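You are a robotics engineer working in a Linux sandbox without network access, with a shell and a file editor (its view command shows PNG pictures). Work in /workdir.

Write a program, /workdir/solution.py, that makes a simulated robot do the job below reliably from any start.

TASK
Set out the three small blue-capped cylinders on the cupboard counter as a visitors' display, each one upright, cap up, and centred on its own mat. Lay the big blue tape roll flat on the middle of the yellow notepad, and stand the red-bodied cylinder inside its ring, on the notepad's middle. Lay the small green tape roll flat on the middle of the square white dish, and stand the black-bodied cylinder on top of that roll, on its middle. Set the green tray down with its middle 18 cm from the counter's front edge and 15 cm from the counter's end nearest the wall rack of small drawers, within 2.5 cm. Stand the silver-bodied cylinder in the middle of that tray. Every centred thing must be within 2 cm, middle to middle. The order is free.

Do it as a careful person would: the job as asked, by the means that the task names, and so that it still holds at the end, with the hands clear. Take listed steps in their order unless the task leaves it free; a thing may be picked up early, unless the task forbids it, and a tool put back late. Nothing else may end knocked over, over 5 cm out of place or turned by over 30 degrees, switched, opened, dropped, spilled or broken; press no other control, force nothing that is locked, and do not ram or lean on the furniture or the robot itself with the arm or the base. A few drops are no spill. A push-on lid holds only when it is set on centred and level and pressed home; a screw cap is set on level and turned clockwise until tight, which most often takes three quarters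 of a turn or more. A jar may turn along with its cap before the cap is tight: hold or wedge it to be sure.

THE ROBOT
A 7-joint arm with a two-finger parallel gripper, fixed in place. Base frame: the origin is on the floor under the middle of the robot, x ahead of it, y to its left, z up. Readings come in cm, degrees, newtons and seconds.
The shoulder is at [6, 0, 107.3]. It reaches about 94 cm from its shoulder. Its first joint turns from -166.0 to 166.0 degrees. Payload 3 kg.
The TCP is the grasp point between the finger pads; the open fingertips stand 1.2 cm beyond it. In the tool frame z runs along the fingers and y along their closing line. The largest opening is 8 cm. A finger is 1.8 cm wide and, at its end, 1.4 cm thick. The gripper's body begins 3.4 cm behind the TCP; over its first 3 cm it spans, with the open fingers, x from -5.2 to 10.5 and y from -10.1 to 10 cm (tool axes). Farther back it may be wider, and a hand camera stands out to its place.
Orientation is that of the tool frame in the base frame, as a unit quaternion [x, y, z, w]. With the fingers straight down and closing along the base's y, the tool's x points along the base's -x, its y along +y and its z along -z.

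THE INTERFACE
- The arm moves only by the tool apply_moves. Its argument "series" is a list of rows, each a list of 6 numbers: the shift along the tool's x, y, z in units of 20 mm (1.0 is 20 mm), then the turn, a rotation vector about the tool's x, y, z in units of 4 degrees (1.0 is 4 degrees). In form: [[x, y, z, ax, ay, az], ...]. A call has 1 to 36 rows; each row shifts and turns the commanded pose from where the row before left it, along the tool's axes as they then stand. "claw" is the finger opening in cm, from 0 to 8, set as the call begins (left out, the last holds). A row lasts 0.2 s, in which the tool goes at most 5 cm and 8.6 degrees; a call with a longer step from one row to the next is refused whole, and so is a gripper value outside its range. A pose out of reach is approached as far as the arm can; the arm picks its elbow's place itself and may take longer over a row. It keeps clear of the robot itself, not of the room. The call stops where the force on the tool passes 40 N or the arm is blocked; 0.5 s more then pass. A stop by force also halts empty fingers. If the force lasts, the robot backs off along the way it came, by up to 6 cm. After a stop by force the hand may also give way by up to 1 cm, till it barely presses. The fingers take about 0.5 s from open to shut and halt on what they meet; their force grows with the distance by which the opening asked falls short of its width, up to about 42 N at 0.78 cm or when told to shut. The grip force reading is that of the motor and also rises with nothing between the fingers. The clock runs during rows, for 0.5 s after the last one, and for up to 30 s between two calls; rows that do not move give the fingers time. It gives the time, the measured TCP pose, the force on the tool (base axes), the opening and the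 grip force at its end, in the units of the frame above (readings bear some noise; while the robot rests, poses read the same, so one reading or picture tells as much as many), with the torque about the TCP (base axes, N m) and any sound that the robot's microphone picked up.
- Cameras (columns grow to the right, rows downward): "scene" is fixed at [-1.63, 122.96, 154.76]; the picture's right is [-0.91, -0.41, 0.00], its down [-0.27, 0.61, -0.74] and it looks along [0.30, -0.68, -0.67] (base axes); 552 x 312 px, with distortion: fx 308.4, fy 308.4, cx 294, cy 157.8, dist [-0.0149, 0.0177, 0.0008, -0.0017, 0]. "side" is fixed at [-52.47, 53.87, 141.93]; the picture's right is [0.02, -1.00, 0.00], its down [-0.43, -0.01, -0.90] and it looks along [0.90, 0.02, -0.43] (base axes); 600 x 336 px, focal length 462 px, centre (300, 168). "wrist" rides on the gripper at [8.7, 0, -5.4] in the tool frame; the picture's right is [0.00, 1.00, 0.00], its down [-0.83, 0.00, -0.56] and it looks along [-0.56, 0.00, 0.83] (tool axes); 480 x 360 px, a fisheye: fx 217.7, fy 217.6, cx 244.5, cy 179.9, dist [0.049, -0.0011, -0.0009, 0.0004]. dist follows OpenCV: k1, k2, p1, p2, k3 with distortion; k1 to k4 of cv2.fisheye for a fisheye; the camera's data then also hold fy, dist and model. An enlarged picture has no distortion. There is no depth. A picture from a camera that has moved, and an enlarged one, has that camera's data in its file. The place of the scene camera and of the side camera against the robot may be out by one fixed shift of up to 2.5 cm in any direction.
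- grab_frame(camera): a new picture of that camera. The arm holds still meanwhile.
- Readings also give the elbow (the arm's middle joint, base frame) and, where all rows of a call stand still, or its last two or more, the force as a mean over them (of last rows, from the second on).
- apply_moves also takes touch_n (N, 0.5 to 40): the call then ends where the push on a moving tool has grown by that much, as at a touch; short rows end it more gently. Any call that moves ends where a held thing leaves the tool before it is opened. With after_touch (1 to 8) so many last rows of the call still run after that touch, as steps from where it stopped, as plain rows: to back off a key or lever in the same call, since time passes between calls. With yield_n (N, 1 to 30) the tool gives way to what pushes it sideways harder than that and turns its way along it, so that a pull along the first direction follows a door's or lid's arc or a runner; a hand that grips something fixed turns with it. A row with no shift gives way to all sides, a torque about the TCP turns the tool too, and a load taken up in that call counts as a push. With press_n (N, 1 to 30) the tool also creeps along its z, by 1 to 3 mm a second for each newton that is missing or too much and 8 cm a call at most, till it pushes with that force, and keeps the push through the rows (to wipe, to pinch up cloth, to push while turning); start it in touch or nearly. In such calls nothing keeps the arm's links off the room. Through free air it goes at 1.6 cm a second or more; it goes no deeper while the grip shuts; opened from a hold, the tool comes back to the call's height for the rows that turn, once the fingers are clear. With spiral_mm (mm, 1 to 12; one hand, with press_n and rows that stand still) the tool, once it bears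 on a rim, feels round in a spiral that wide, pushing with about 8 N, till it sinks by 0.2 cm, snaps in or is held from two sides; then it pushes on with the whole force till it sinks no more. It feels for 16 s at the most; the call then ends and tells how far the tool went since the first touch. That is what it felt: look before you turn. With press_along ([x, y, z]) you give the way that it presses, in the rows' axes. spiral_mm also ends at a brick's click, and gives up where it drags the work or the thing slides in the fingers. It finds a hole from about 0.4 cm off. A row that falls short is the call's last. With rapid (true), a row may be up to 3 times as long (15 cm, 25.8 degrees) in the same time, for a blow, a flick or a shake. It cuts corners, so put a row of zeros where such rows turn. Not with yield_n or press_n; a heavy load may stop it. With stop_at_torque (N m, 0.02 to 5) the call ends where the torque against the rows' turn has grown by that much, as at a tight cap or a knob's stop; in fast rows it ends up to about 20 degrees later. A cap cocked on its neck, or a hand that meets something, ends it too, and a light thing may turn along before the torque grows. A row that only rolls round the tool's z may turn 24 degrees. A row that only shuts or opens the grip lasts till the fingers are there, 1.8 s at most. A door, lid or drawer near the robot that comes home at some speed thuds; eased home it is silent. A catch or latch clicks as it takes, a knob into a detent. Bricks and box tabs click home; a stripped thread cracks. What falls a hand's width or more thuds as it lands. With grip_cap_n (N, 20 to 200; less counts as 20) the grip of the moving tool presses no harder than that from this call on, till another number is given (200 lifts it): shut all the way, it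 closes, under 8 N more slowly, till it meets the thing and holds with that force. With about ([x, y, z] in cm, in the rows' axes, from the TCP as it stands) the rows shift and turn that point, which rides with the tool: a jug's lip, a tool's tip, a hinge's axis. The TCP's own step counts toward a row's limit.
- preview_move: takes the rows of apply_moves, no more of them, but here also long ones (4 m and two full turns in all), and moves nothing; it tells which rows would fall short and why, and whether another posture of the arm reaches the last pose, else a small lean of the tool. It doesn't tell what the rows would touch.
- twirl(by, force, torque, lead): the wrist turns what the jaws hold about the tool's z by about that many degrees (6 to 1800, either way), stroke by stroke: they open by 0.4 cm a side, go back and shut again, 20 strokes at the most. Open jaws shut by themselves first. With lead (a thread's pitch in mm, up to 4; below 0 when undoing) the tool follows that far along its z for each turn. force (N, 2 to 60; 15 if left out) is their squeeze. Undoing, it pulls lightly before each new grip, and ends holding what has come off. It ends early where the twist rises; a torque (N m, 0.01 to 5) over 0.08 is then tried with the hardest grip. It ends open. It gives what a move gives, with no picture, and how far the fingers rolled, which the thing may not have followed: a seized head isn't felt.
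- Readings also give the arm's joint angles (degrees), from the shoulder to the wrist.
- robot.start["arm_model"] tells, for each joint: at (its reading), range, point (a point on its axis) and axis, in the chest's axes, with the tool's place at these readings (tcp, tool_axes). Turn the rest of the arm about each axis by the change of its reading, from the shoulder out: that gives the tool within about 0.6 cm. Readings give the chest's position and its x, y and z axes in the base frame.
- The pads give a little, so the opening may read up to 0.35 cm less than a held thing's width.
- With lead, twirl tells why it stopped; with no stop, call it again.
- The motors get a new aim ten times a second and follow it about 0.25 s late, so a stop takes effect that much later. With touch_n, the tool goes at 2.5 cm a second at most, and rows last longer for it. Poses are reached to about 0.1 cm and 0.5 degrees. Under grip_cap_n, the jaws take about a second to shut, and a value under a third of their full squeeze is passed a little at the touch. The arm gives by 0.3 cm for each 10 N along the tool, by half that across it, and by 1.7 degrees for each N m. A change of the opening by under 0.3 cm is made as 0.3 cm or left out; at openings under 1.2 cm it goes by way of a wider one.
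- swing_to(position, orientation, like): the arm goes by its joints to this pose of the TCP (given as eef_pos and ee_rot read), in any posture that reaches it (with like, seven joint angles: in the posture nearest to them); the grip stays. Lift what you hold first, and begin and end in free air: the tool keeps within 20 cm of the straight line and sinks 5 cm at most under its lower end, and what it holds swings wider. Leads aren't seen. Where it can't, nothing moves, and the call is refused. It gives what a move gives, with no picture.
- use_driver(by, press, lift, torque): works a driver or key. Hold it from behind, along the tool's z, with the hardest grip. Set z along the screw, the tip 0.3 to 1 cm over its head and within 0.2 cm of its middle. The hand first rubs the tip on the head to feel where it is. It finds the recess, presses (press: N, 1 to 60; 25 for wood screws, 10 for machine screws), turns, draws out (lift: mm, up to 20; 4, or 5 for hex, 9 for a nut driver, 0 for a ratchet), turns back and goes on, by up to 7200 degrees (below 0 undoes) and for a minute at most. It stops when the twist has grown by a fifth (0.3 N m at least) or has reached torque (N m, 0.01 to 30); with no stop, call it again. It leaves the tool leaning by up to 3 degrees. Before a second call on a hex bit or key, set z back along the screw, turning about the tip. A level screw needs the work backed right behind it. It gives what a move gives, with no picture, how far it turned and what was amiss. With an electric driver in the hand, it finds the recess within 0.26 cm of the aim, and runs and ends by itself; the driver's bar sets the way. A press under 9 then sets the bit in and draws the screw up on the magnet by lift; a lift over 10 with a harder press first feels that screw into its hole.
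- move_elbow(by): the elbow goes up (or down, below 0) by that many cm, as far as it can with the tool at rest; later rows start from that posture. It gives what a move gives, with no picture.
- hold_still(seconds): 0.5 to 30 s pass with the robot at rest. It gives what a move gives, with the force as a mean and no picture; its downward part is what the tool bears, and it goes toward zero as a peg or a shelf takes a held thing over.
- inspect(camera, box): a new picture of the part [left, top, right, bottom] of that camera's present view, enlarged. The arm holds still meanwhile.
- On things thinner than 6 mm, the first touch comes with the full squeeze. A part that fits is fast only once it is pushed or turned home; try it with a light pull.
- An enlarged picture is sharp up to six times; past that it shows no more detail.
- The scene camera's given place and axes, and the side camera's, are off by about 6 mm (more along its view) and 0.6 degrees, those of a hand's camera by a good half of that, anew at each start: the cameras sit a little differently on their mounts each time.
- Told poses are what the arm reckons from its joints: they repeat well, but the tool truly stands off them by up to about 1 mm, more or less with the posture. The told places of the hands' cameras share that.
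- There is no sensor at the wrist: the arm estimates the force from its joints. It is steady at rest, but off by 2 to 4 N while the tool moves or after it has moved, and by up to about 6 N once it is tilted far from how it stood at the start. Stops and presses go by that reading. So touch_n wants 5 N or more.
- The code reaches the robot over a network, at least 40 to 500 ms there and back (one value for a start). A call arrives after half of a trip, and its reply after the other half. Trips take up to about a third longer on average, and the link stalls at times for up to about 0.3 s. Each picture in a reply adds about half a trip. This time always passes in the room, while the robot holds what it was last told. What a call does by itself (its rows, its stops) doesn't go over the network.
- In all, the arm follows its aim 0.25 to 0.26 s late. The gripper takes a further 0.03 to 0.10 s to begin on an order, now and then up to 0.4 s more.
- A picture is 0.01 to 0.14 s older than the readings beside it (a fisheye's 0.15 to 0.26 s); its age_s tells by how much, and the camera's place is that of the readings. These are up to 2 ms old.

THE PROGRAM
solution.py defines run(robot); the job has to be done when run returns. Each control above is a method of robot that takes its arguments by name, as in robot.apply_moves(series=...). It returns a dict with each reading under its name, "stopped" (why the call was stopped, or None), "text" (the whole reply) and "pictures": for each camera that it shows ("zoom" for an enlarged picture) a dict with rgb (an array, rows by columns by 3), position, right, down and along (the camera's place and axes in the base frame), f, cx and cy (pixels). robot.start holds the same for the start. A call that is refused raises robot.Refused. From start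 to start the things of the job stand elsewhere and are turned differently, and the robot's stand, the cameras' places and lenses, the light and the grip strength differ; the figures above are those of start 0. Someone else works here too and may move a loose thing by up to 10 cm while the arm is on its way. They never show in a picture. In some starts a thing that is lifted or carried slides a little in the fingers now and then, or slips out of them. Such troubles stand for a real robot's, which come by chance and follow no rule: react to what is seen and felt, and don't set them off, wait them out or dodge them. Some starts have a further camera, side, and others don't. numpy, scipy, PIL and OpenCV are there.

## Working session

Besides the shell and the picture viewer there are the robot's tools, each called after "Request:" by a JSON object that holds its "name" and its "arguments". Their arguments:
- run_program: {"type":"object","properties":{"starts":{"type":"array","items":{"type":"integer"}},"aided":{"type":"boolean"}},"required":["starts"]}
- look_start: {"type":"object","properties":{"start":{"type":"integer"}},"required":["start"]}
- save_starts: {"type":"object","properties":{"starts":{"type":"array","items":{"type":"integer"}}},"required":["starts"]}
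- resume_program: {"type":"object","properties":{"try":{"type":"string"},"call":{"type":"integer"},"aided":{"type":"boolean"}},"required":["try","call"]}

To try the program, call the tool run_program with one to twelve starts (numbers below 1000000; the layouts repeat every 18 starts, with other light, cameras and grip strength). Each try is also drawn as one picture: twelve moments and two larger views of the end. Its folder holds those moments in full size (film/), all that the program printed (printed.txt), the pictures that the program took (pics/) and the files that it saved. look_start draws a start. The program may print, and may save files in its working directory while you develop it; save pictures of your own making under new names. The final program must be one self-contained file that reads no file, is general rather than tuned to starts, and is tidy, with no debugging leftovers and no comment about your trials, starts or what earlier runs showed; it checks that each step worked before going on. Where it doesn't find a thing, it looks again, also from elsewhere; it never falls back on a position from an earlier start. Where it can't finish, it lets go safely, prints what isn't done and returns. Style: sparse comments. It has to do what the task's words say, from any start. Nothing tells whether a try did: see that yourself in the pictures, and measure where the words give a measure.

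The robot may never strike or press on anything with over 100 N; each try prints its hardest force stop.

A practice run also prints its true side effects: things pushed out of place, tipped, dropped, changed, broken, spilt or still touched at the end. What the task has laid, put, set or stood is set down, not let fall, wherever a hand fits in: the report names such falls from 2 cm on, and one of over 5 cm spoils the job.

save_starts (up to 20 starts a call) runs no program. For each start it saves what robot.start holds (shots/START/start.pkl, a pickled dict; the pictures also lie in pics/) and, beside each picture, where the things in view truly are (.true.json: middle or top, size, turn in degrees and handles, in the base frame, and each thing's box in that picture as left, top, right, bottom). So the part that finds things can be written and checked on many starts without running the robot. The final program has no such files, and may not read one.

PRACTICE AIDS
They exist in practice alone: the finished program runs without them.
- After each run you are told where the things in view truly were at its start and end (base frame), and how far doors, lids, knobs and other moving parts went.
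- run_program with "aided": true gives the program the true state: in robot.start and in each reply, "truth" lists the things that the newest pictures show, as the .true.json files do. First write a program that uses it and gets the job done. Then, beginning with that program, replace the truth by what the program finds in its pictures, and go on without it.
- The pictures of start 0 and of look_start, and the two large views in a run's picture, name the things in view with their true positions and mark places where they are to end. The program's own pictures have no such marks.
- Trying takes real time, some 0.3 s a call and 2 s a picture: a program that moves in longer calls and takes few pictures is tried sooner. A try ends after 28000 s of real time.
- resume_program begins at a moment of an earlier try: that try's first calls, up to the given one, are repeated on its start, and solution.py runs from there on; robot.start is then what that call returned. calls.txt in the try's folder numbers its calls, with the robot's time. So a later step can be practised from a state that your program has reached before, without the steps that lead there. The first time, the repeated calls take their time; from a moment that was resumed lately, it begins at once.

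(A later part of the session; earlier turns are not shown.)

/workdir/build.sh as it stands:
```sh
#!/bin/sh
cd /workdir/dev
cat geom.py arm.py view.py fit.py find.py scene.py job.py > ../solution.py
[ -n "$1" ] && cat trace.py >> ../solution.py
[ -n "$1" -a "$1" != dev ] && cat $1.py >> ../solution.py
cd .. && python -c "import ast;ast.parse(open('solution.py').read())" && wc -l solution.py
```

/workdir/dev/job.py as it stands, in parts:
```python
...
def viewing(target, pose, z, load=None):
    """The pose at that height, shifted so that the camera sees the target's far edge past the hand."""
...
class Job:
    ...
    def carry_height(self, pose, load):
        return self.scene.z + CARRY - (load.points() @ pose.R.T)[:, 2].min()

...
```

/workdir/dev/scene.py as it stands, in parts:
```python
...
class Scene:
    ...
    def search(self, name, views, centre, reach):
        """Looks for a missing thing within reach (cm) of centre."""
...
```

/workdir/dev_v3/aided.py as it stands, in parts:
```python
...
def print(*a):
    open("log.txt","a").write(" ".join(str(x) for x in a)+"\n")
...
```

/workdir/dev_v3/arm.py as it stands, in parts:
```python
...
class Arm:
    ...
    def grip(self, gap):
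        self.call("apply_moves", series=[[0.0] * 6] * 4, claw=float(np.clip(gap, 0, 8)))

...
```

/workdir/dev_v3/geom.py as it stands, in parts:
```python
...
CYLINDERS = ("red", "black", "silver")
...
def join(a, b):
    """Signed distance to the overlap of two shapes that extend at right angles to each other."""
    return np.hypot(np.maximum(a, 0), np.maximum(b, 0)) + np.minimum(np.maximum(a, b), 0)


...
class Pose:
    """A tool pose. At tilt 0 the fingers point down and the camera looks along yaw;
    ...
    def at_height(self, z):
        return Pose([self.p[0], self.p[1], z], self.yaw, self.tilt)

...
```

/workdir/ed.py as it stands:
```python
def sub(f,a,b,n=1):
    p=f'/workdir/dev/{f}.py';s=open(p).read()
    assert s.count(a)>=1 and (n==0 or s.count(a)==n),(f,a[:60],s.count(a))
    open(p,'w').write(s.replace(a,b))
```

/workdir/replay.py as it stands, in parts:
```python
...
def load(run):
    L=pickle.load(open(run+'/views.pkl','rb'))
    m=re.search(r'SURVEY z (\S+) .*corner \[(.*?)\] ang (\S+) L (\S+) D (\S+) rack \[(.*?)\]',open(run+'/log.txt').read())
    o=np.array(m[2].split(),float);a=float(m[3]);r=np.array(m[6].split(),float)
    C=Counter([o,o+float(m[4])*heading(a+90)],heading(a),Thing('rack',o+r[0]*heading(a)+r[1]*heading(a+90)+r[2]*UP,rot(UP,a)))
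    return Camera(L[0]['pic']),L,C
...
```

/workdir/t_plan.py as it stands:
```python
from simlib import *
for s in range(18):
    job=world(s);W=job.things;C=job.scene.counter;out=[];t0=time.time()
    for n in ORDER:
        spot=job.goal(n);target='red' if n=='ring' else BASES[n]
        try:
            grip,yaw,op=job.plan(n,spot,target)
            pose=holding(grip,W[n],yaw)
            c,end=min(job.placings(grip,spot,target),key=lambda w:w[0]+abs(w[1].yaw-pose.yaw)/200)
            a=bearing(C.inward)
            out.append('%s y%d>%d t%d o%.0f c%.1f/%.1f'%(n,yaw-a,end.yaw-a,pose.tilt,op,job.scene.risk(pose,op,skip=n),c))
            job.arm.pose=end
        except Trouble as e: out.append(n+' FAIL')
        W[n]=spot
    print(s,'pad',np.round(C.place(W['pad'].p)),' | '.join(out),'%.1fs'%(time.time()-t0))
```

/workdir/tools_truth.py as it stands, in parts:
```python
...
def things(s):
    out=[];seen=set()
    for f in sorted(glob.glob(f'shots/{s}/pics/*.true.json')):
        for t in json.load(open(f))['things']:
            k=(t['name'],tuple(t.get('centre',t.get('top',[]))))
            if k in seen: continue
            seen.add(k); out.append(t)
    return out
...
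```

Request:
{"name": "run_program", "arguments": {"starts": [302,312,316,317,318,319,320,321]}}

```text
start 302: the program ran to its end; ended at 338 s after 207 calls; force stops 0; side effects: none; picture: runs/023_start302/film.png
truly, at the start (base frame, cm): masking tape middle [44.6, 40.7, 90.7], turned 82.0 degrees; notepad middle [80.0, 15.0, 89.9], turned -90.0 degrees; finished large-bore cylinder middle [53.0, 16.0, 90.7], turned 180.0 degrees; insulating tape middle [44.6, -11.6, 90.4], turned 117.0 degrees; weighing dish top [37.1, 24.9, 89.8], turned -81.0 degrees; finished small-bore cylinder middle [53.0, 27.0, 90.7], turned -180.0 degrees; finished goods tray middle [74.6, -8.9, 90.2], turned -90.0 degrees; cupboard counter top [55.0, 20.0, 89.5], turned -180.0 degrees; finished large-bore cylinder middle [42.0, 17.0, 90.7], turned -180.0 degrees; finished goods tray top [74.6, -8.9, 89.8], turned -90.0 degrees; cylinder cap middle [42.0, 17.0, 92.0], turned 180.0 degrees; batch card middle [45.0, 5.0, 89.7], its own corners [[41.2, 11.3, 89.5], [41.2, -1.3, 89.5], [48.8, -1.3, 89.5], [48.8, 11.3, 89.5]], 100% lying open; cylinder cap middle [53.0, 16.0, 92.0], turned 180.0 degrees; weighing dish middle [37.1, 24.9, 90.0], turned -81.0 degrees; cylinder cap middle [53.0, 27.0, 92.0], turned 180.0 degrees
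truly, at the end (base frame, cm): masking tape middle [79.8, 16.1, 91.5], turned -133.0 degrees; notepad middle [80.0, 15.0, 89.9], turned -90.0 degrees; finished large-bore cylinder middle [80.2, 14.9, 91.5], turned -9.0 degrees; insulating tape middle [37.0, 25.0, 90.7], turned 113.0 degrees; weighing dish top [37.1, 24.9, 89.8], turned -81.0 degrees; finished small-bore cylinder middle [37.1, 25.0, 92.9], turned 174.0 degrees; finished goods tray middle [51.6, -11.4, 90.2], turned -89.0 degrees; cupboard counter top [55.0, 20.0, 89.5], turned -180.0 degrees; finished large-bore cylinder middle [51.7, -11.7, 91.0], turned -175.0 degrees; finished goods tray top [51.6, -11.4, 89.8], turned -89.0 degrees; cylinder cap middle [51.7, -11.7, 92.3], turned -175.0 degrees; large piston middle [51.7, -11.7, 91.3], turned 126.0 degrees; batch card middle [45.0, 5.0, 89.7], its own corners [[41.2, 11.3, 89.5], [41.2, -1.3, 89.5], [48.8, -1.3, 89.5], [48.8, 11.3, 89.5]], 100% lying open; cylinder cap middle [37.1, 25.0, 94.2], turned 174.0 degrees; weighing dish middle [37.1, 24.9, 90.0], turned -81.0 degrees; bolts drawer middle [87.2, -5.7, 114.1], slid to 0.0 (shut 0.0, open 10.5)
truly, parts that move: bolts drawer slides from 0 (shut) to 105 (open) mm: 0 at the start, 0 to 0 on the way, 0 at the end; rework drawer slides from 0 (shut) to 105 (open) mm: 0 at the start, 0 to 0 on the way, 0 at the end; pistons drawer slides from 0 (shut) to 105 (open) mm: 0 at the start, 0 to 0 on the way, 0 at the end; springs drawer slides from 0 (shut) to 105 (open) mm: 0 at the start, 0 to 0 on the way, 0 at the end
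The display is set out.

start 312: the program ran to its end; ended at 389 s after 236 calls; force stops 0; side effects: none; picture: runs/023_start312/film.png
truly, at the start (base frame, cm): masking tape middle [40.4, 46.7, 90.7], turned 175.0 degrees; notepad middle [75.0, 20.0, 89.9], turned -90.0 degrees; finished large-bore cylinder middle [48.0, 21.0, 90.7], turned 180.0 degrees; insulating tape middle [39.9, -6.5, 90.4], turned -74.0 degrees; weighing dish top [33.8, 33.7, 89.8], turned 96.0 degrees; finished small-bore cylinder middle [48.0, 32.0, 90.7], turned -180.0 degrees; finished goods tray middle [65.1, -2.8, 90.2], turned -90.0 degrees; cupboard counter top [50.0, 25.0, 89.5], turned -180.0 degrees; finished large-bore cylinder middle [37.0, 22.0, 90.7], turned -180.0 degrees; finished goods tray top [65.1, -2.8, 89.8], turned -90.0 degrees; batch card middle [40.0, 10.0, 89.7], its own corners [[36.2, 16.3, 89.5], [36.2, 3.7, 89.5], [43.8, 3.7, 89.5], [43.8, 16.3, 89.5]], 100% lying open; cylinder cap middle [48.0, 21.0, 92.0], turned 180.0 degrees; bolts drawer middle [82.2, -0.7, 114.1], slid to 0.0 (shut 0.0, open 10.5); cylinder cap middle [37.0, 22.0, 92.0], turned 180.0 degrees; rework drawer middle [82.2, -10.1, 114.1], slid to 0.0 (shut 0.0, open 10.5); large piston middle [37.0, 22.0, 91.0], turned 120.0 degrees
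truly, at the end (base frame, cm): masking tape middle [74.9, 21.1, 91.5], turned 138.0 degrees; notepad middle [75.0, 20.0, 89.9], turned -90.0 degrees; finished large-bore cylinder middle [75.1, 20.1, 91.5], turned -7.0 degrees; insulating tape middle [33.9, 33.8, 90.7], turned -48.0 degrees; weighing dish top [33.9, 33.8, 89.8], turned 96.0 degrees; finished small-bore cylinder middle [33.8, 33.7, 92.9], turned 178.0 degrees; finished goods tray middle [46.5, -6.7, 90.2], turned -90.0 degrees; cupboard counter top [50.0, 25.0, 89.5], turned -180.0 degrees; finished large-bore cylinder middle [46.4, -7.0, 91.0], turned -180.0 degrees; finished goods tray top [46.5, -6.7, 89.8], turned -90.0 degrees; cylinder cap middle [46.4, -7.0, 92.3], turned -180.0 degrees; large piston middle [46.5, -7.0, 91.3], turned 120.0 degrees; batch card middle [40.0, 10.0, 89.7], its own corners [[36.2, 16.3, 89.5], [36.2, 3.7, 89.5], [43.8, 3.7, 89.5], [43.8, 16.3, 89.5]], 100% lying open; bolts drawer middle [82.2, -0.7, 114.1], slid to 0.0 (shut 0.0, open 10.5); rework drawer middle [82.2, -10.1, 114.1], slid to 0.0 (shut 0.0, open 10.5); pistons drawer middle [82.2, 8.7, 114.1], slid to 0.0 (shut 0.0, open 10.5)
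truly, parts that move: bolts drawer slides from 0 (shut) to 105 (open) mm: 0 at the start, 0 to 0 on the way, 0 at the end; rework drawer slides from 0 (shut) to 105 (open) mm: 0 at the start, 0 to 0 on the way, 0 at the end; pistons drawer slides from 0 (shut) to 105 (open) mm: 0 at the start, 0 to 0 on the way, 0 at the end; springs drawer slides from 0 (shut) to 105 (open) mm: 0 at the start, 0 to 0 on the way, 0 at the end
Trying again: the green tape roll slipped out of the fingers.
Trying again: the arm stopped: it fell short.
The display is set out.

start 316: the program ran to its end; ended at 330 s after 209 calls; force stops 0; side effects: none; picture: runs/023_start316/film.png
truly, at the start (base frame, cm): masking tape middle [7.8, 65.8, 90.7], turned -135.0 degrees; notepad middle [49.5, 70.7, 89.9], turned -45.0 degrees; finished large-bore cylinder middle [29.7, 52.3, 90.7], turned -135.0 degrees; insulating tape middle [37.7, 47.3, 90.4], turned 53.0 degrees; weighing dish top [12.3, 49.6, 89.8], turned -169.0 degrees; finished small-bore cylinder middle [21.9, 60.1, 90.7], turned -135.0 degrees; finished goods tray middle [63.0, 49.4, 90.2], turned -45.0 degrees; cupboard counter top [28.3, 56.6, 89.5], turned -135.0 degrees; finished large-bore cylinder middle [21.2, 45.3, 90.7], turned -135.0 degrees; finished goods tray top [63.0, 49.4, 89.8], turned -45.0 degrees; weighing dish middle [12.3, 49.6, 90.0], turned -169.0 degrees; cylinder cap middle [21.2, 45.3, 92.0], turned -135.0 degrees; cylinder cap middle [21.9, 60.1, 92.0], turned -135.0 degrees; sponge middle [-1.4, 76.4, 91.1]; cylinder cap middle [29.7, 52.3, 92.0], turned -135.0 degrees; batch card middle [31.8, 38.9, 89.7], its own corners [[24.6, 40.7, 89.5], [33.6, 31.7, 89.5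], [39.0, 37.1, 89.5], [30.0, 46.1, 89.5]], 100% lying open
truly, at the end (base frame, cm): masking tape middle [48.4, 71.1, 91.5], turned -151.0 degrees; notepad middle [49.5, 70.7, 89.9], turned -45.0 degrees; finished large-bore cylinder middle [49.5, 70.7, 91.5], turned 23.0 degrees; insulating tape middle [12.3, 49.8, 90.7], turned 36.0 degrees; weighing dish top [12.3, 49.7, 89.8], turned -169.0 degrees; finished small-bore cylinder middle [12.3, 49.6, 92.9], turned -142.0 degrees; finished goods tray middle [48.1, 31.6, 90.2], turned -45.0 degrees; cupboard counter top [28.3, 56.6, 89.5], turned -135.0 degrees; finished large-bore cylinder middle [48.3, 31.4, 91.0], turned -139.0 degrees; finished goods tray top [48.1, 31.6, 89.8], turned -45.0 degrees; cylinder cap middle [48.3, 31.4, 92.3], turned -139.0 degrees; large piston middle [48.3, 31.4, 91.3], turned 161.0 degrees; batch card middle [31.8, 38.9, 89.7], its own corners [[24.6, 40.7, 89.5], [33.6, 31.7, 89.5], [39.0, 37.1, 89.5], [30.0, 46.1, 89.5]], 100% lying open; cylinder cap middle [12.3, 49.6, 94.2], turned -142.0 degrees; weighing dish middle [12.3, 49.7, 90.0], turned -169.0 degrees
truly, parts that move: bolts drawer slides from 0 (shut) to 105 (open) mm: 0 at the start, 0 to 0 on the way, 0 at the end; rework drawer slides from 0 (shut) to 105 (open) mm: 0 at the start, 0 to 0 on the way, 0 at the end; pistons drawer slides from 0 (shut) to 105 (open) mm: 0 at the start, 0 to 0 on the way, 0 at the end; springs drawer slides from 0 (shut) to 105 (open) mm: 0 at the start, 0 to 0 on the way, 0 at the end
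The display is set out.

start 317: the program ran to its end; ended at 376 s after 205 calls; force stops 0; side effects: none; picture: runs/023_start317/film.png
truly, at the start (base frame, cm): masking tape middle [11.1, 66.5, 90.7], turned -138.0 degrees; notepad middle [46.3, 66.5, 89.9], turned 138.0 degrees; finished large-bore cylinder middle [29.7, 52.3, 90.7], turned -135.0 degrees; insulating tape middle [38.9, 26.7, 90.4], turned -124.0 degrees; weighing dish top [9.1, 50.7, 89.8], turned 145.0 degrees; finished small-bore cylinder middle [21.9, 60.1, 90.7], turned -135.0 degrees; finished goods tray middle [62.3, 50.0, 90.2], turned -45.0 degrees; cupboard counter top [28.3, 56.6, 89.5], turned -135.0 degrees; finished large-bore cylinder middle [21.2, 45.3, 90.7], turned -135.0 degrees; finished goods tray top [62.3, 50.0, 89.8], turned -45.0 degrees; weighing dish middle [9.1, 50.7, 90.0], turned 145.0 degrees; cylinder cap middle [21.9, 60.1, 92.0], turned -135.0 degrees; cylinder cap middle [21.2, 45.3, 92.0], turned -135.0 degrees; sponge middle [-1.4, 76.4, 91.1]; cylinder cap middle [29.7, 52.3, 92.0], turned -135.0 degrees
truly, at the end (base frame, cm): masking tape middle [47.3, 66.1, 91.5], turned -164.0 degrees; notepad middle [46.3, 66.5, 89.9], turned 138.0 degrees; finished large-bore cylinder middle [46.5, 66.8, 91.5], turned -142.0 degrees; insulating tape middle [9.1, 50.8, 90.7], turned -125.0 degrees; weighing dish top [9.1, 50.7, 89.8], turned 145.0 degrees; finished small-bore cylinder middle [9.1, 50.8, 92.9], turned -139.0 degrees; finished goods tray middle [48.1, 31.6, 90.2], turned -45.0 degrees; cupboard counter top [28.3, 56.6, 89.5], turned -135.0 degrees; finished large-bore cylinder middle [48.1, 31.4, 91.0], turned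 -139.0 degrees; finished goods tray top [48.1, 31.6, 89.8], turned -45.0 degrees; cylinder cap middle [48.1, 31.4, 92.3], turned -139.0 degrees; large piston middle [48.1, 31.4, 91.3], turned 161.0 degrees; batch card middle [31.8, 38.9, 89.7], its own corners [[24.7, 40.7, 89.5], [33.6, 31.7, 89.5], [39.0, 37.1, 89.5], [30.0, 46.1, 89.5]], 100% lying open; cylinder cap middle [9.1, 50.8, 94.2], turned -139.0 degrees
truly, parts that move: bolts drawer slides from 0 (shut) to 105 (open) mm: 0 at the start, 0 to 0 on the way, 0 at the end; rework drawer slides from 0 (shut) to 105 (open) mm: 0 at the start, 0 to 0 on the way, 0 at the end; pistons drawer slides from 0 (shut) to 105 (open) mm: 0 at the start, 0 to 0 on the way, 0 at the end; springs drawer slides from 0 (shut) to 105 (open) mm: 0 at the start, 0 to 0 on the way, 0 at the end
The display is set out.

start 318: the program ran to its end; ended at 318 s after 197 calls; force stops 0; side effects: none; picture: runs/023_start318/film.png
truly, at the start (base frame, cm): masking tape middle [4.2, 55.2, 90.7], turned -135.0 degrees; notepad middle [42.4, 58.9, 89.9], turned 128.0 degrees; finished large-bore cylinder middle [26.2, 41.7, 90.7], turned -135.0 degrees; insulating tape middle [37.6, 17.8, 90.4], turned -74.0 degrees; weighing dish top [6.3, 40.8, 89.8], turned -145.0 degrees; finished small-bore cylinder middle [18.4, 49.5, 90.7], turned -135.0 degrees; finished goods tray middle [58.8, 39.4, 90.2], turned -45.0 degrees; cupboard counter top [24.7, 46.0, 89.5], turned -135.0 degrees; finished large-bore cylinder middle [17.7, 34.6, 90.7], turned -135.0 degrees; finished goods tray top [58.8, 39.4, 89.8], turned -45.0 degrees; batch card middle [28.3, 28.3, 89.7], its own corners [[21.1,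 30.1, 89.5], [30.1, 21.1, 89.5], [35.5, 26.5, 89.5], [26.5, 35.5, 89.5]], 100% lying open; cylinder cap middle [17.7, 34.6, 92.0], turned -135.0 degrees; large piston middle [17.7, 34.6, 91.0], turned 165.0 degrees; cylinder cap middle [26.2, 41.7, 92.0], turned -135.0 degrees; large piston middle [26.2, 41.7, 91.0], turned -135.0 degrees; cylinder cap middle [18.4, 49.5, 92.0], turned -135.0 degrees
truly, at the end (base frame, cm): masking tape middle [41.7, 59.8, 91.5], turned -153.0 degrees; notepad middle [42.4, 58.9, 89.9], turned 128.0 degrees; finished large-bore cylinder middle [42.5, 59.1, 91.5], turned 39.0 degrees; insulating tape middle [6.3, 40.8, 90.7], turned -73.0 degrees; weighing dish top [6.3, 40.8, 89.8], turned -145.0 degrees; finished small-bore cylinder middle [6.3, 40.7, 92.9], turned -136.0 degrees; finished goods tray middle [44.7, 21.2, 90.2], turned -45.0 degrees; cupboard counter top [24.7, 46.0, 89.5], turned -135.0 degrees; finished large-bore cylinder middle [44.9, 20.9, 91.0], turned -133.0 degrees; finished goods tray top [44.7, 21.2, 89.8], turned -45.0 degrees; cylinder cap middle [44.9, 20.9, 92.3], turned -133.0 degrees; large piston middle [44.9, 21.0, 91.3], turned 167.0 degrees; batch card middle [28.3, 28.3, 89.7], its own corners [[21.1, 30.1, 89.5], [30.1, 21.1, 89.5], [35.5, 26.5, 89.5], [26.5, 35.5, 89.5]], 100% lying open; bolts drawer middle [65.7, 50.5, 114.1], slid to 0.0 (shut 0.0, open 10.5); rework drawer middle [72.3, 43.9, 114.1], slid to 0.0 (shut 0.0, open 10.5); pistons drawer middle [59.0, 57.2, 114.1], slid to 0.0 (shut 0.0, open 10.5)
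truly, parts that move: bolts drawer slides from 0 (shut) to 105 (open) mm: 0 at the start, 0 to 0 on the way, 0 at the end; rework drawer slides from 0 (shut) to 105 (open) mm: 0 at the start, 0 to 0 on the way, 0 at the end; pistons drawer slides from 0 (shut) to 105 (open) mm: 0 at the start, 0 to 0 on the way, 0 at the end; springs drawer slides from 0 (shut) to 105 (open) mm: 0 at the start, 0 to 0 on the way, 0 at the end
The display is set out.

start 319: the program ran to its end; ended at 359 s after 199 calls; force stops 0; side effects: none; picture: runs/023_start319/film.png
truly, at the start (base frame, cm): masking tape middle [5.7, 55.8, 90.7], turned -155.0 degrees; notepad middle [49.5, 63.6, 89.9], turned -45.0 degrees; finished large-bore cylinder middle [29.7, 45.3, 90.7], turned -135.0 degrees; insulating tape middle [38.7, 40.6, 90.4], turned 39.0 degrees; weighing dish top [16.5, 44.3, 89.8], turned 51.0 degrees; finished small-bore cylinder middle [21.9, 53.0, 90.7], turned -135.0 degrees; finished goods tray middle [62.4, 40.0, 90.2], turned -45.0 degrees; cupboard counter top [28.3, 49.5, 89.5], turned -135.0 degrees; finished large-bore cylinder middle [21.2, 38.2, 90.7], turned -135.0 degrees; finished goods tray top [62.4, 40.0, 89.8], turned -45.0 degrees; batch card middle [31.8, 31.8, 89.7], its own corners [[24.7, 33.6, 89.5], [33.6, 24.6, 89.5], [39.0, 30.0, 89.5], [30.0, 39.0, 89.5]], 100% lying open; cylinder cap middle [29.7, 45.3, 92.0], turned -135.0 degrees; cylinder cap middle [21.2, 38.2, 92.0], turned -135.0 degrees; large piston middle [29.7, 45.3, 91.0], turned -135.0 degrees; large piston middle [21.2, 38.2, 91.0], turned 165.0 degrees; weighing dish middle [16.5, 44.3, 90.0], turned 51.0 degrees
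truly, at the end (base frame, cm): masking tape middle [48.6, 64.3, 91.5], turned -16.0 degrees; notepad middle [49.5, 63.6, 89.9], turned -45.0 degrees; finished large-bore cylinder middle [49.5, 63.7, 91.5], turned 36.0 degrees; insulating tape middle [16.5, 44.3, 90.7], turned 34.0 degrees; weighing dish top [16.5, 44.3, 89.8], turned 51.0 degrees; finished small-bore cylinder middle [16.7, 44.2, 92.9], turned -132.0 degrees; finished goods tray middle [48.0, 24.5, 90.2], turned -45.0 degrees; cupboard counter top [28.3, 49.5, 89.5], turned -135.0 degrees; finished large-bore cylinder middle [48.1, 24.2, 91.0], turned -141.0 degrees; finished goods tray top [48.0, 24.5, 89.8], turned -45.0 degrees; cylinder cap middle [48.1, 24.2, 92.3], turned -141.0 degrees; large piston middle [48.1, 24.2, 91.3], turned 159.0 degrees; batch card middle [31.8, 31.8, 89.7], its own corners [[24.7, 33.6, 89.5], [33.6, 24.6, 89.5], [39.0, 30.0, 89.5], [30.0, 39.0, 89.5]], 100% lying open; cylinder cap middle [16.7, 44.2, 94.2], turned -132.0 degrees; weighing dish middle [16.5, 44.3, 90.0], turned 51.0 degrees; bolts drawer middle [69.2, 54.1, 114.1], slid to 0.0 (shut 0.0, open 10.5)
truly, parts that move: bolts drawer slides from 0 (shut) to 105 (open) mm: 0 at the start, 0 to 0 on the way, 0 at the end; pistons drawer slides from 0 (shut) to 105 (open) mm: 0 at the start, 0 to 0 on the way, 0 at the end; rework drawer slides from 0 (shut) to 105 (open) mm: 0 at the start, 0 to 0 on the way, 0 at the end; springs drawer slides from 0 (shut) to 105 (open) mm: 0 at the start, 0 to 0 on the way, 0 at the end
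The display is set out.

start 320: the program ran to its end; ended at 331 s after 206 calls; force stops 0; side effects: none; picture: runs/023_start320/film.png
truly, at the start (base frame, cm): masking tape middle [44.6, 40.7, 90.7], turned 82.0 degrees; notepad middle [80.0, 15.0, 89.9], turned -90.0 degrees; finished large-bore cylinder middle [53.0, 16.0, 90.7], turned 180.0 degrees; insulating tape middle [44.6, -11.6, 90.4], turned 117.0 degrees; weighing dish top [37.1, 24.9, 89.8], turned -81.0 degrees; finished small-bore cylinder middle [53.0, 27.0, 90.7], turned -180.0 degrees; finished goods tray middle [74.6, -8.9, 90.2], turned -90.0 degrees; cupboard counter top [55.0, 20.0, 89.5], turned -180.0 degrees; finished large-bore cylinder middle [42.0, 17.0, 90.7], turned -180.0 degrees; finished goods tray top [74.6, -8.9, 89.8], turned -90.0 degrees; cylinder cap middle [42.0, 17.0, 92.0], turned 180.0 degrees; batch card middle [45.0, 5.0, 89.7], its own corners [[41.2, 11.3, 89.5], [41.2, -1.3, 89.5], [48.8, -1.3, 89.5], [48.8, 11.3, 89.5]], 100% lying open; cylinder cap middle [53.0, 16.0, 92.0], turned 180.0 degrees; weighing dish middle [37.1, 24.9, 90.0], turned -81.0 degrees; cylinder cap middle [53.0, 27.0, 92.0], turned 180.0 degrees
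truly, at the end (base frame, cm): masking tape middle [80.0, 15.9, 91.5], turned -133.0 degrees; notepad middle [80.0, 15.0, 89.9], turned -90.0 degrees; finished large-bore cylinder middle [80.1, 14.9, 91.5], turned -8.0 degrees; insulating tape middle [37.2, 25.1, 90.7], turned 117.0 degrees; weighing dish top [37.1, 24.9, 89.8], turned -81.0 degrees; finished small-bore cylinder middle [37.2, 25.1, 92.9], turned 174.0 degrees; finished goods tray middle [51.5, -11.6, 90.2], turned -90.0 degrees; cupboard counter top [55.0, 20.0, 89.5], turned -180.0 degrees; finished large-bore cylinder middle [51.3, -11.7, 91.0], turned -175.0 degrees; finished goods tray top [51.5, -11.6, 89.8], turned -90.0 degrees; cylinder cap middle [51.3, -11.7, 92.3], turned -175.0 degrees; large piston middle [51.4, -11.7, 91.3], turned 125.0 degrees; batch card middle [45.0, 5.0, 89.7], its own corners [[41.2, 11.3, 89.5], [41.2, -1.3, 89.5], [48.8, -1.3, 89.5], [48.8, 11.3, 89.5]], 100% lying open; cylinder cap middle [37.2, 25.1, 94.2], turned 174.0 degrees; weighing dish middle [37.1, 24.9, 90.0], turned -81.0 degrees; bolts drawer middle [87.2, -5.7, 114.1], slid to 0.0 (shut 0.0, open 10.5)
truly, parts that move: bolts drawer slides from 0 (shut) to 105 (open) mm: 0 at the start, 0 to 0 on the way, 0 at the end; rework drawer slides from 0 (shut) to 105 (open) mm: 0 at the start, 0 to 0 on the way, 0 at the end; pistons drawer slides from 0 (shut) to 105 (open) mm: 0 at the start, 0 to 0 on the way, 0 at the end; springs drawer slides from 0 (shut) to 105 (open) mm: 0 at the start, 0 to 0 on the way, 0 at the end
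The display is set out.

start 321: the program ran to its end; ended at 356 s after 222 calls; force stops 0; side effects: none; picture: runs/023_start321/film.png
truly, at the start (base frame, cm): masking tape middle [0.7, 65.8, 90.7], turned -135.0 degrees; notepad middle [42.4, 70.7, 89.9], turned -45.0 degrees; finished large-bore cylinder middle [22.6, 52.3, 90.7], turned -135.0 degrees; insulating tape middle [40.9, 32.0, 90.4], turned 102.0 degrees; weighing dish top [8.9, 54.0, 89.8], turned 150.0 degrees; finished small-bore cylinder middle [14.8, 60.1, 90.7], turned -135.0 degrees; finished goods tray middle [54.9, 49.9, 90.2], turned -45.0 degrees; cupboard counter top [21.2, 56.6, 89.5], turned -135.0 degrees; finished large-bore cylinder middle [14.1, 45.3, 90.7], turned -135.0 degrees; finished goods tray top [54.9, 49.9, 89.8], turned -45.0 degrees; rework drawer middle [68.8, 54.5, 114.1], slid to 0.0 (shut 0.0, open 10.5); batch card middle [24.7, 38.9, 89.7], its own corners [[17.6, 40.7, 89.5], [26.5, 31.7, 89.5], [31.9, 37.1, 89.5], [22.9, 46.1, 89.5]], 100% lying open; rubber stamp middle [71.4, 48.8, 93.3], turned -135.0 degrees; bolts drawer middle [62.1, 61.1, 114.1], slid to 0.0 (shut 0.0, open 10.5)
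truly, at the end (base frame, cm): masking tape middle [41.5, 71.1, 91.5], turned -157.0 degrees; notepad middle [42.4, 70.7, 89.9], turned -45.0 degrees; finished large-bore cylinder middle [42.4, 70.7, 91.5], turned 35.0 degrees; insulating tape middle [8.9, 54.1, 90.7], turned 101.0 degrees; weighing dish top [8.9, 54.1, 89.8], turned 150.0 degrees; finished small-bore cylinder middle [8.9, 54.0, 92.9], turned -130.0 degrees; finished goods tray middle [41.2, 32.0, 90.2], turned -45.0 degrees; cupboard counter top [21.2, 56.6, 89.5], turned -135.0 degrees; finished large-bore cylinder middle [41.3, 31.7, 91.0], turned -143.0 degrees; finished goods tray top [41.2, 32.0, 89.8], turned -45.0 degrees; cylinder cap middle [41.3, 31.7, 92.3], turned -143.0 degrees; large piston middle [41.3, 31.7, 91.3], turned 157.0 degrees; batch card middle [24.7, 38.9, 89.7], its own corners [[17.6, 40.7, 89.5], [26.5, 31.7, 89.5], [31.9, 37.1, 89.5], [22.9, 46.1, 89.5]], 100% lying open; cylinder cap middle [8.9, 54.0, 94.2], turned -130.0 degrees; weighing dish middle [8.9, 54.1, 90.0], turned 150.0 degrees; bolts drawer middle [62.1, 61.1, 114.1], slid to 0.0 (shut 0.0, open 10.5)
truly, parts that move: rework drawer slides from 0 (shut) to 105 (open) mm: 0 at the start, 0 to 0 on the way, 0 at the end; bolts drawer slides from 0 (shut) to 105 (open) mm: 0 at the start, 0 to 0 on the way, 0 at the end; pistons drawer slides from 0 (shut) to 105 (open) mm: 0 at the start, 0 to 0 on the way, 0 at the end; springs drawer slides from 0 (shut) to 105 (open) mm: 0 at the start, 0 to 0 on the way, 0 at the end
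Trying again: the blue tape roll slipped out of the fingers.
The display is set out.
```

```bash
cd /workdir && python summ.py 'runs/023*' | cut -c1-420; grep -B7 -A4 "fell short" runs/023_start312/log.txt | sed 's/ F \[.*\]//' | tr -s ' ' | cut -c1-170; grep -B3 -A3 "fell short" runs/020_start118/log.txt | tr -s ' ' | cut -c1-190
```

```text
023_start302 looks 49 t 335.5 | sw sw sw sw sw sw sw S z89.54 L92.0 D61.7 @9 LOSE roll roll=0.12 tray=0.80 silver=0.23 red=0.17 ring=1.23 sw @42 load? black=0.08 I CPU 10.6
023_start312 looks 56 t 386.6 | sw sw sw sw sw sw sw S z89.58 L91.7 D62.4 @10<the green tape roll slipped out of the fingers.> roll=0.19 tray=0.85 silver=0.31 @32<the arm stopped: it fell short.> red=0.18 ring=1.25 black=0.32 I CPU 12.6
023_start316 looks 48 t 327.6 | sw sw sw sw sw sw S z89.53 L91.8 D62.4 @8 LOSE roll roll=0.17 tray=0.73 silver=0.26 red=0.18 sw ring=1.17 black=0.26 I CPU 9.6
023_start317 looks 48 t 372.4 | sw sw sw sw sw sw sw S z89.52 L91.8 D62.4 @8 LOSE roll roll=0.21 tray=0.72 silver=0.26 red=0.35 ring=1.07 black=0.03 I CPU 9.2
023_start318 looks 47 t 315.9 | sw sw sw sw sw sw sw S z89.58 L91.7 D62.4 roll=0.10 tray=0.81 silver=0.23 red=0.25 ring=1.19 black=0.21 I CPU 10.2
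023_start319 looks 47 t 356.0 | sw sw sw sw sw sw sw S z89.59 L91.8 D62.4 roll=0.16 tray=0.80 silver=0.17 red=0.18 ring=1.18 sw black=0.34 I CPU 10.6
023_start320 looks 49 t 328.5 | sw sw sw sw sw sw sw S z89.56 L91.7 D62.4 @9 LOSE roll roll=0.28 tray=0.86 silver=0.18 red=0.15 ring=0.98 sw black=0.10 I CPU 10.6
023_start321 looks 52 t 353.6 | sw sw sw sw sw sw sw S z89.56 L91.5 D61.7 roll=0.10 @15 LOSE tray tray=0.83 silver=0.19 red=0.04 sw @35<the blue tape roll slipped out of the fingers.> ring=1.14 black=0.15 I CPU 11.5
 apply 10 {'touch_n': 8} [19.71 41.97 2.34] yaw 28 tilt 30 gap 6.51 J [ 10 17 18 118 -5 76 3] 
 apply 4 {'claw': 0.0} [19.71 41.97 2.34] yaw 28 tilt 30 gap 3.93 J [ 10 17 18 118 -5 76 3] 
 apply 7 {} [19.63 41.91 6.7 ] yaw 28 tilt 30 gap 3.93 J [ 9 13 18 117 -4 81 2] 
 look 32 t 204.9
 load True red [-1.06 0.02 2.23] axis [ 0.48 -0. -0.88]
 apply 33 {} [26.77 34.78 7.12] yaw 195 tilt 32 gap 3.93 J [ 16 -2 -3 153 -13 -3 -169] 
 hold_ 0 {'seconds': 1.0} [26.26 35.67 6.88] yaw 196 tilt 32 gap 3.93 J [ 23 -2 -7 154 -2 -4 -178] 
PRINT Trying again: the arm stopped: it fell short.
 apply 34 {} [25.35 39.42 6.98] yaw 22 tilt 29 gap 3.91 J [ 5 19 18 108 -6 83 4] 
 hold_ 0 {'seconds': 1.0} [25.35 39.42 6.97] yaw 22 tilt 29 gap 3.91 J [ 5 19 18 108 -6 83 4] 
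 look 33 t 225.1
 load True red [-1.27 0.04 2.28] axis [ 0.44 -0. -0.9 ]
 apply 36 {'claw': 8} [25.13 15.04 12.7 ] yaw 189 tilt -21 gap 7.95 J [ 159 -55 -100 92 -37 93 -125] F [1.0, 1.6, -1.6] 
 apply 11 {'claw': 8} [26.26 14.78 12.09] yaw 200 tilt -22 gap 7.95 J [ 164 -70 -90 84 -53 107 -130] F [-2.2, -0.1, -0.4] 
 hold_ 0 {'seconds': 1.0} [26.26 14.79 12.12] yaw 200 tilt -22 gap 7.95 J [ 164 -70 -90 84 -53 107 -130] F [-2.2, 0.1, -0.3] 
PRINT Trying again: the arm stopped: it fell short.
 apply 14 {'claw': 8} [ 5.85 16.11 23.98] yaw 197 tilt -0 gap 7.95 J [ 122 -71 -55 132 -52 101 -113] F [0.0, 0.9, -0.1] 
 swing 0 {} [ 5.86 16.21 23.99] yaw 197 tilt 0 gap 7.95 J [ 38 -28 -1 138 0 71 -160] F [0.0, 1.8, -0.5] 
PLAN silver [24.89 14.68 2. ] -> [32. 14. 0.] grip [-1.31 0. 0.91] yaw 225 open 6.5
```

```bash
cd /workdir && python - <<'E'
import pickle,re,glob,numpy as np
d=pickle.load(open('shots/0/start.pkl','rb'));print(d['arm_model']['range'])
for run in sorted(glob.glob('runs/023*')):
    out=[];on=False
    for l in open(run+'/log.txt'):
        if l.startswith('PLAN'): on=l.split()[1] in('red',)
        m=re.search(r'\[(.*?)\] yaw (\S+) tilt (\S+) gap \S+ J \[(.*?)\]',l)
        if m and on:
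            J=np.array(m[4].split(),int)
            if J[5]<22 or J[6]<-165: out.append('u%.0f t%s J%s'%(float(m[1].split('[')[-1].split()[0]),m[3],J[2:].tolist()))
    print(run[-3:],' | '.join(out[:4]))
E
```

```text
[[-164.0, 164.0], [-99.0, 99.0], [-164.0, 164.0], [6.0, 174.0], [-164.0, 164.0], [-33.0, 179.0], [-209.0, 119.0]]
302 u27 t33 J[23, 146, -21, -2, -164] | u47 t34 J[16, 102, -25, 14, -162] | u47 t36 J[15, 103, -27, 10, -161] | u47 t36 J[12, 103, -28, 8, -159]
312 u27 t32 J[-3, 153, -13, -3, -169] | u26 t32 J[-7, 154, -2, -4, -178] | u26 t34 J[6, 153, -32, -7, -153] | u46 t32 J[-7, 112, 12, 10, -189]
316 u27 t34 J[22, 130, -38, 2, -149] | u36 t33 J[28, 107, -33, 19, -156] | u29 t33 J[33, 125, -28, 11, -159] | u4 t-0 J[31, 137, 18, 74, -176]
317 
318 u24 t23 J[3, 153, 0, 10, -180] | u43 t22 J[2, 111, -2, 24, -179] | u43 t22 J[2, 111, -2, 21, -179] | u43 t23 J[2, 112, -3, 19, -178]
319 u27 t32 J[26, 141, -25, 1, -159] | u47 t31 J[21, 96, -27, 20, -162] | u47 t32 J[18, 96, -30, 17, -160] | u47 t32 J[18, 96, -30, 16, -160]
320 u27 t32 J[23, 145, -18, 0, -165] | u46 t32 J[18, 102, -25, 17, -162] | u46 t32 J[16, 101, -27, 14, -161] | u46 t32 J[15, 101, -28, 13, -160]
321 u26 t33 J[21, 138, -33, -1, -153] | u46 t33 J[22, 90, -31, 21, -160] | u46 t33 J[20, 90, -32, 18, -158] | u46 t33 J[19, 90, -33, 17, -158]
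```

```bash
cd /workdir && python - <<'E'
from ed import sub
sub('job','''        return viewing(self.things[target] if target else spot, pose, self.carry_height(pose, grip), grip) \\
            if target or "r" in grip.shape else pose.at_height(self.carry_height(pose, grip))
''','''        """The pose from which the camera sees the place past the load."""
        if grip.name == "tray":
            return pose.at_height(self.carry_height(pose, grip))
        if grip.name in CYLINDERS:
            pose = Pose(pose.p, pose.yaw, min(pose.tilt, 20))
        return viewing(self.things[target] if target else spot, pose, self.carry_height(pose, grip), grip)
''')
E
python t_plan.py | cut -d'|' -f4,5 | sort | uniq | head -20; ./build.sh dev
```

```text
 red y13>190 t30 o6 c0.4/1.0 | ring y204>190 t15 o4 c0.7/1.4 
 red y15>190 t35 o6 c0.5/1.4 | ring y220>190 t30 o4 c1.9/2.4 
 red y17>190 t35 o6 c0.5/1.7 | ring y45>190 t30 o4 c0.8/2.1 
 red y185>178 t15 o6 c0.5/1.3 | ring y205>178 t15 o4 c0.7/1.5 
 red y185>179 t15 o6 c0.5/0.6 | ring y186>194 t0 o4 c0.3/1.0 
 red y18>191 t35 o6 c0.5/2.0 | ring y46>191 t30 o4 c0.8/2.1 
 red y18>192 t30 o6 c0.4/1.4 | ring y226>192 t24 o4 c1.4/1.7 
 red y19>193 t24 o6 c0.4/1.0 | ring y211>193 t15 o4 c0.7/1.5 
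 red y20>195 t30 o6 c0.4/1.7 | ring y223>195 t24 o4 c1.0/2.2 
 red y22>194 t35 o6 c0.5/1.8 | ring y229>194 t30 o4 c2.1/1.9 
 red y22>194 t35 o6 c0.5/1.8 | ring y51>194 t30 o4 c0.8/1.9 
 red y24>197 t30 o6 c0.4/1.2 | ring y215>197 t15 o4 c0.7/2.7 
 red y26>181 t35 o6 c0.5/2.7 | ring y53>196 t30 o4 c0.8/2.2 
 red y26>181 t35 o6 c0.5/2.7 | ring y58>196 t30 o4 c0.8/2.2 
 red y27>182 t35 o6 c0.5/1.9 | ring y229>197 t30 o4 c1.7/1.8 
 red y35>193 t35 o6 c1.0/1.7 | ring y223>193 t30 o4 c1.7/2.4 
1716 solution.py
```

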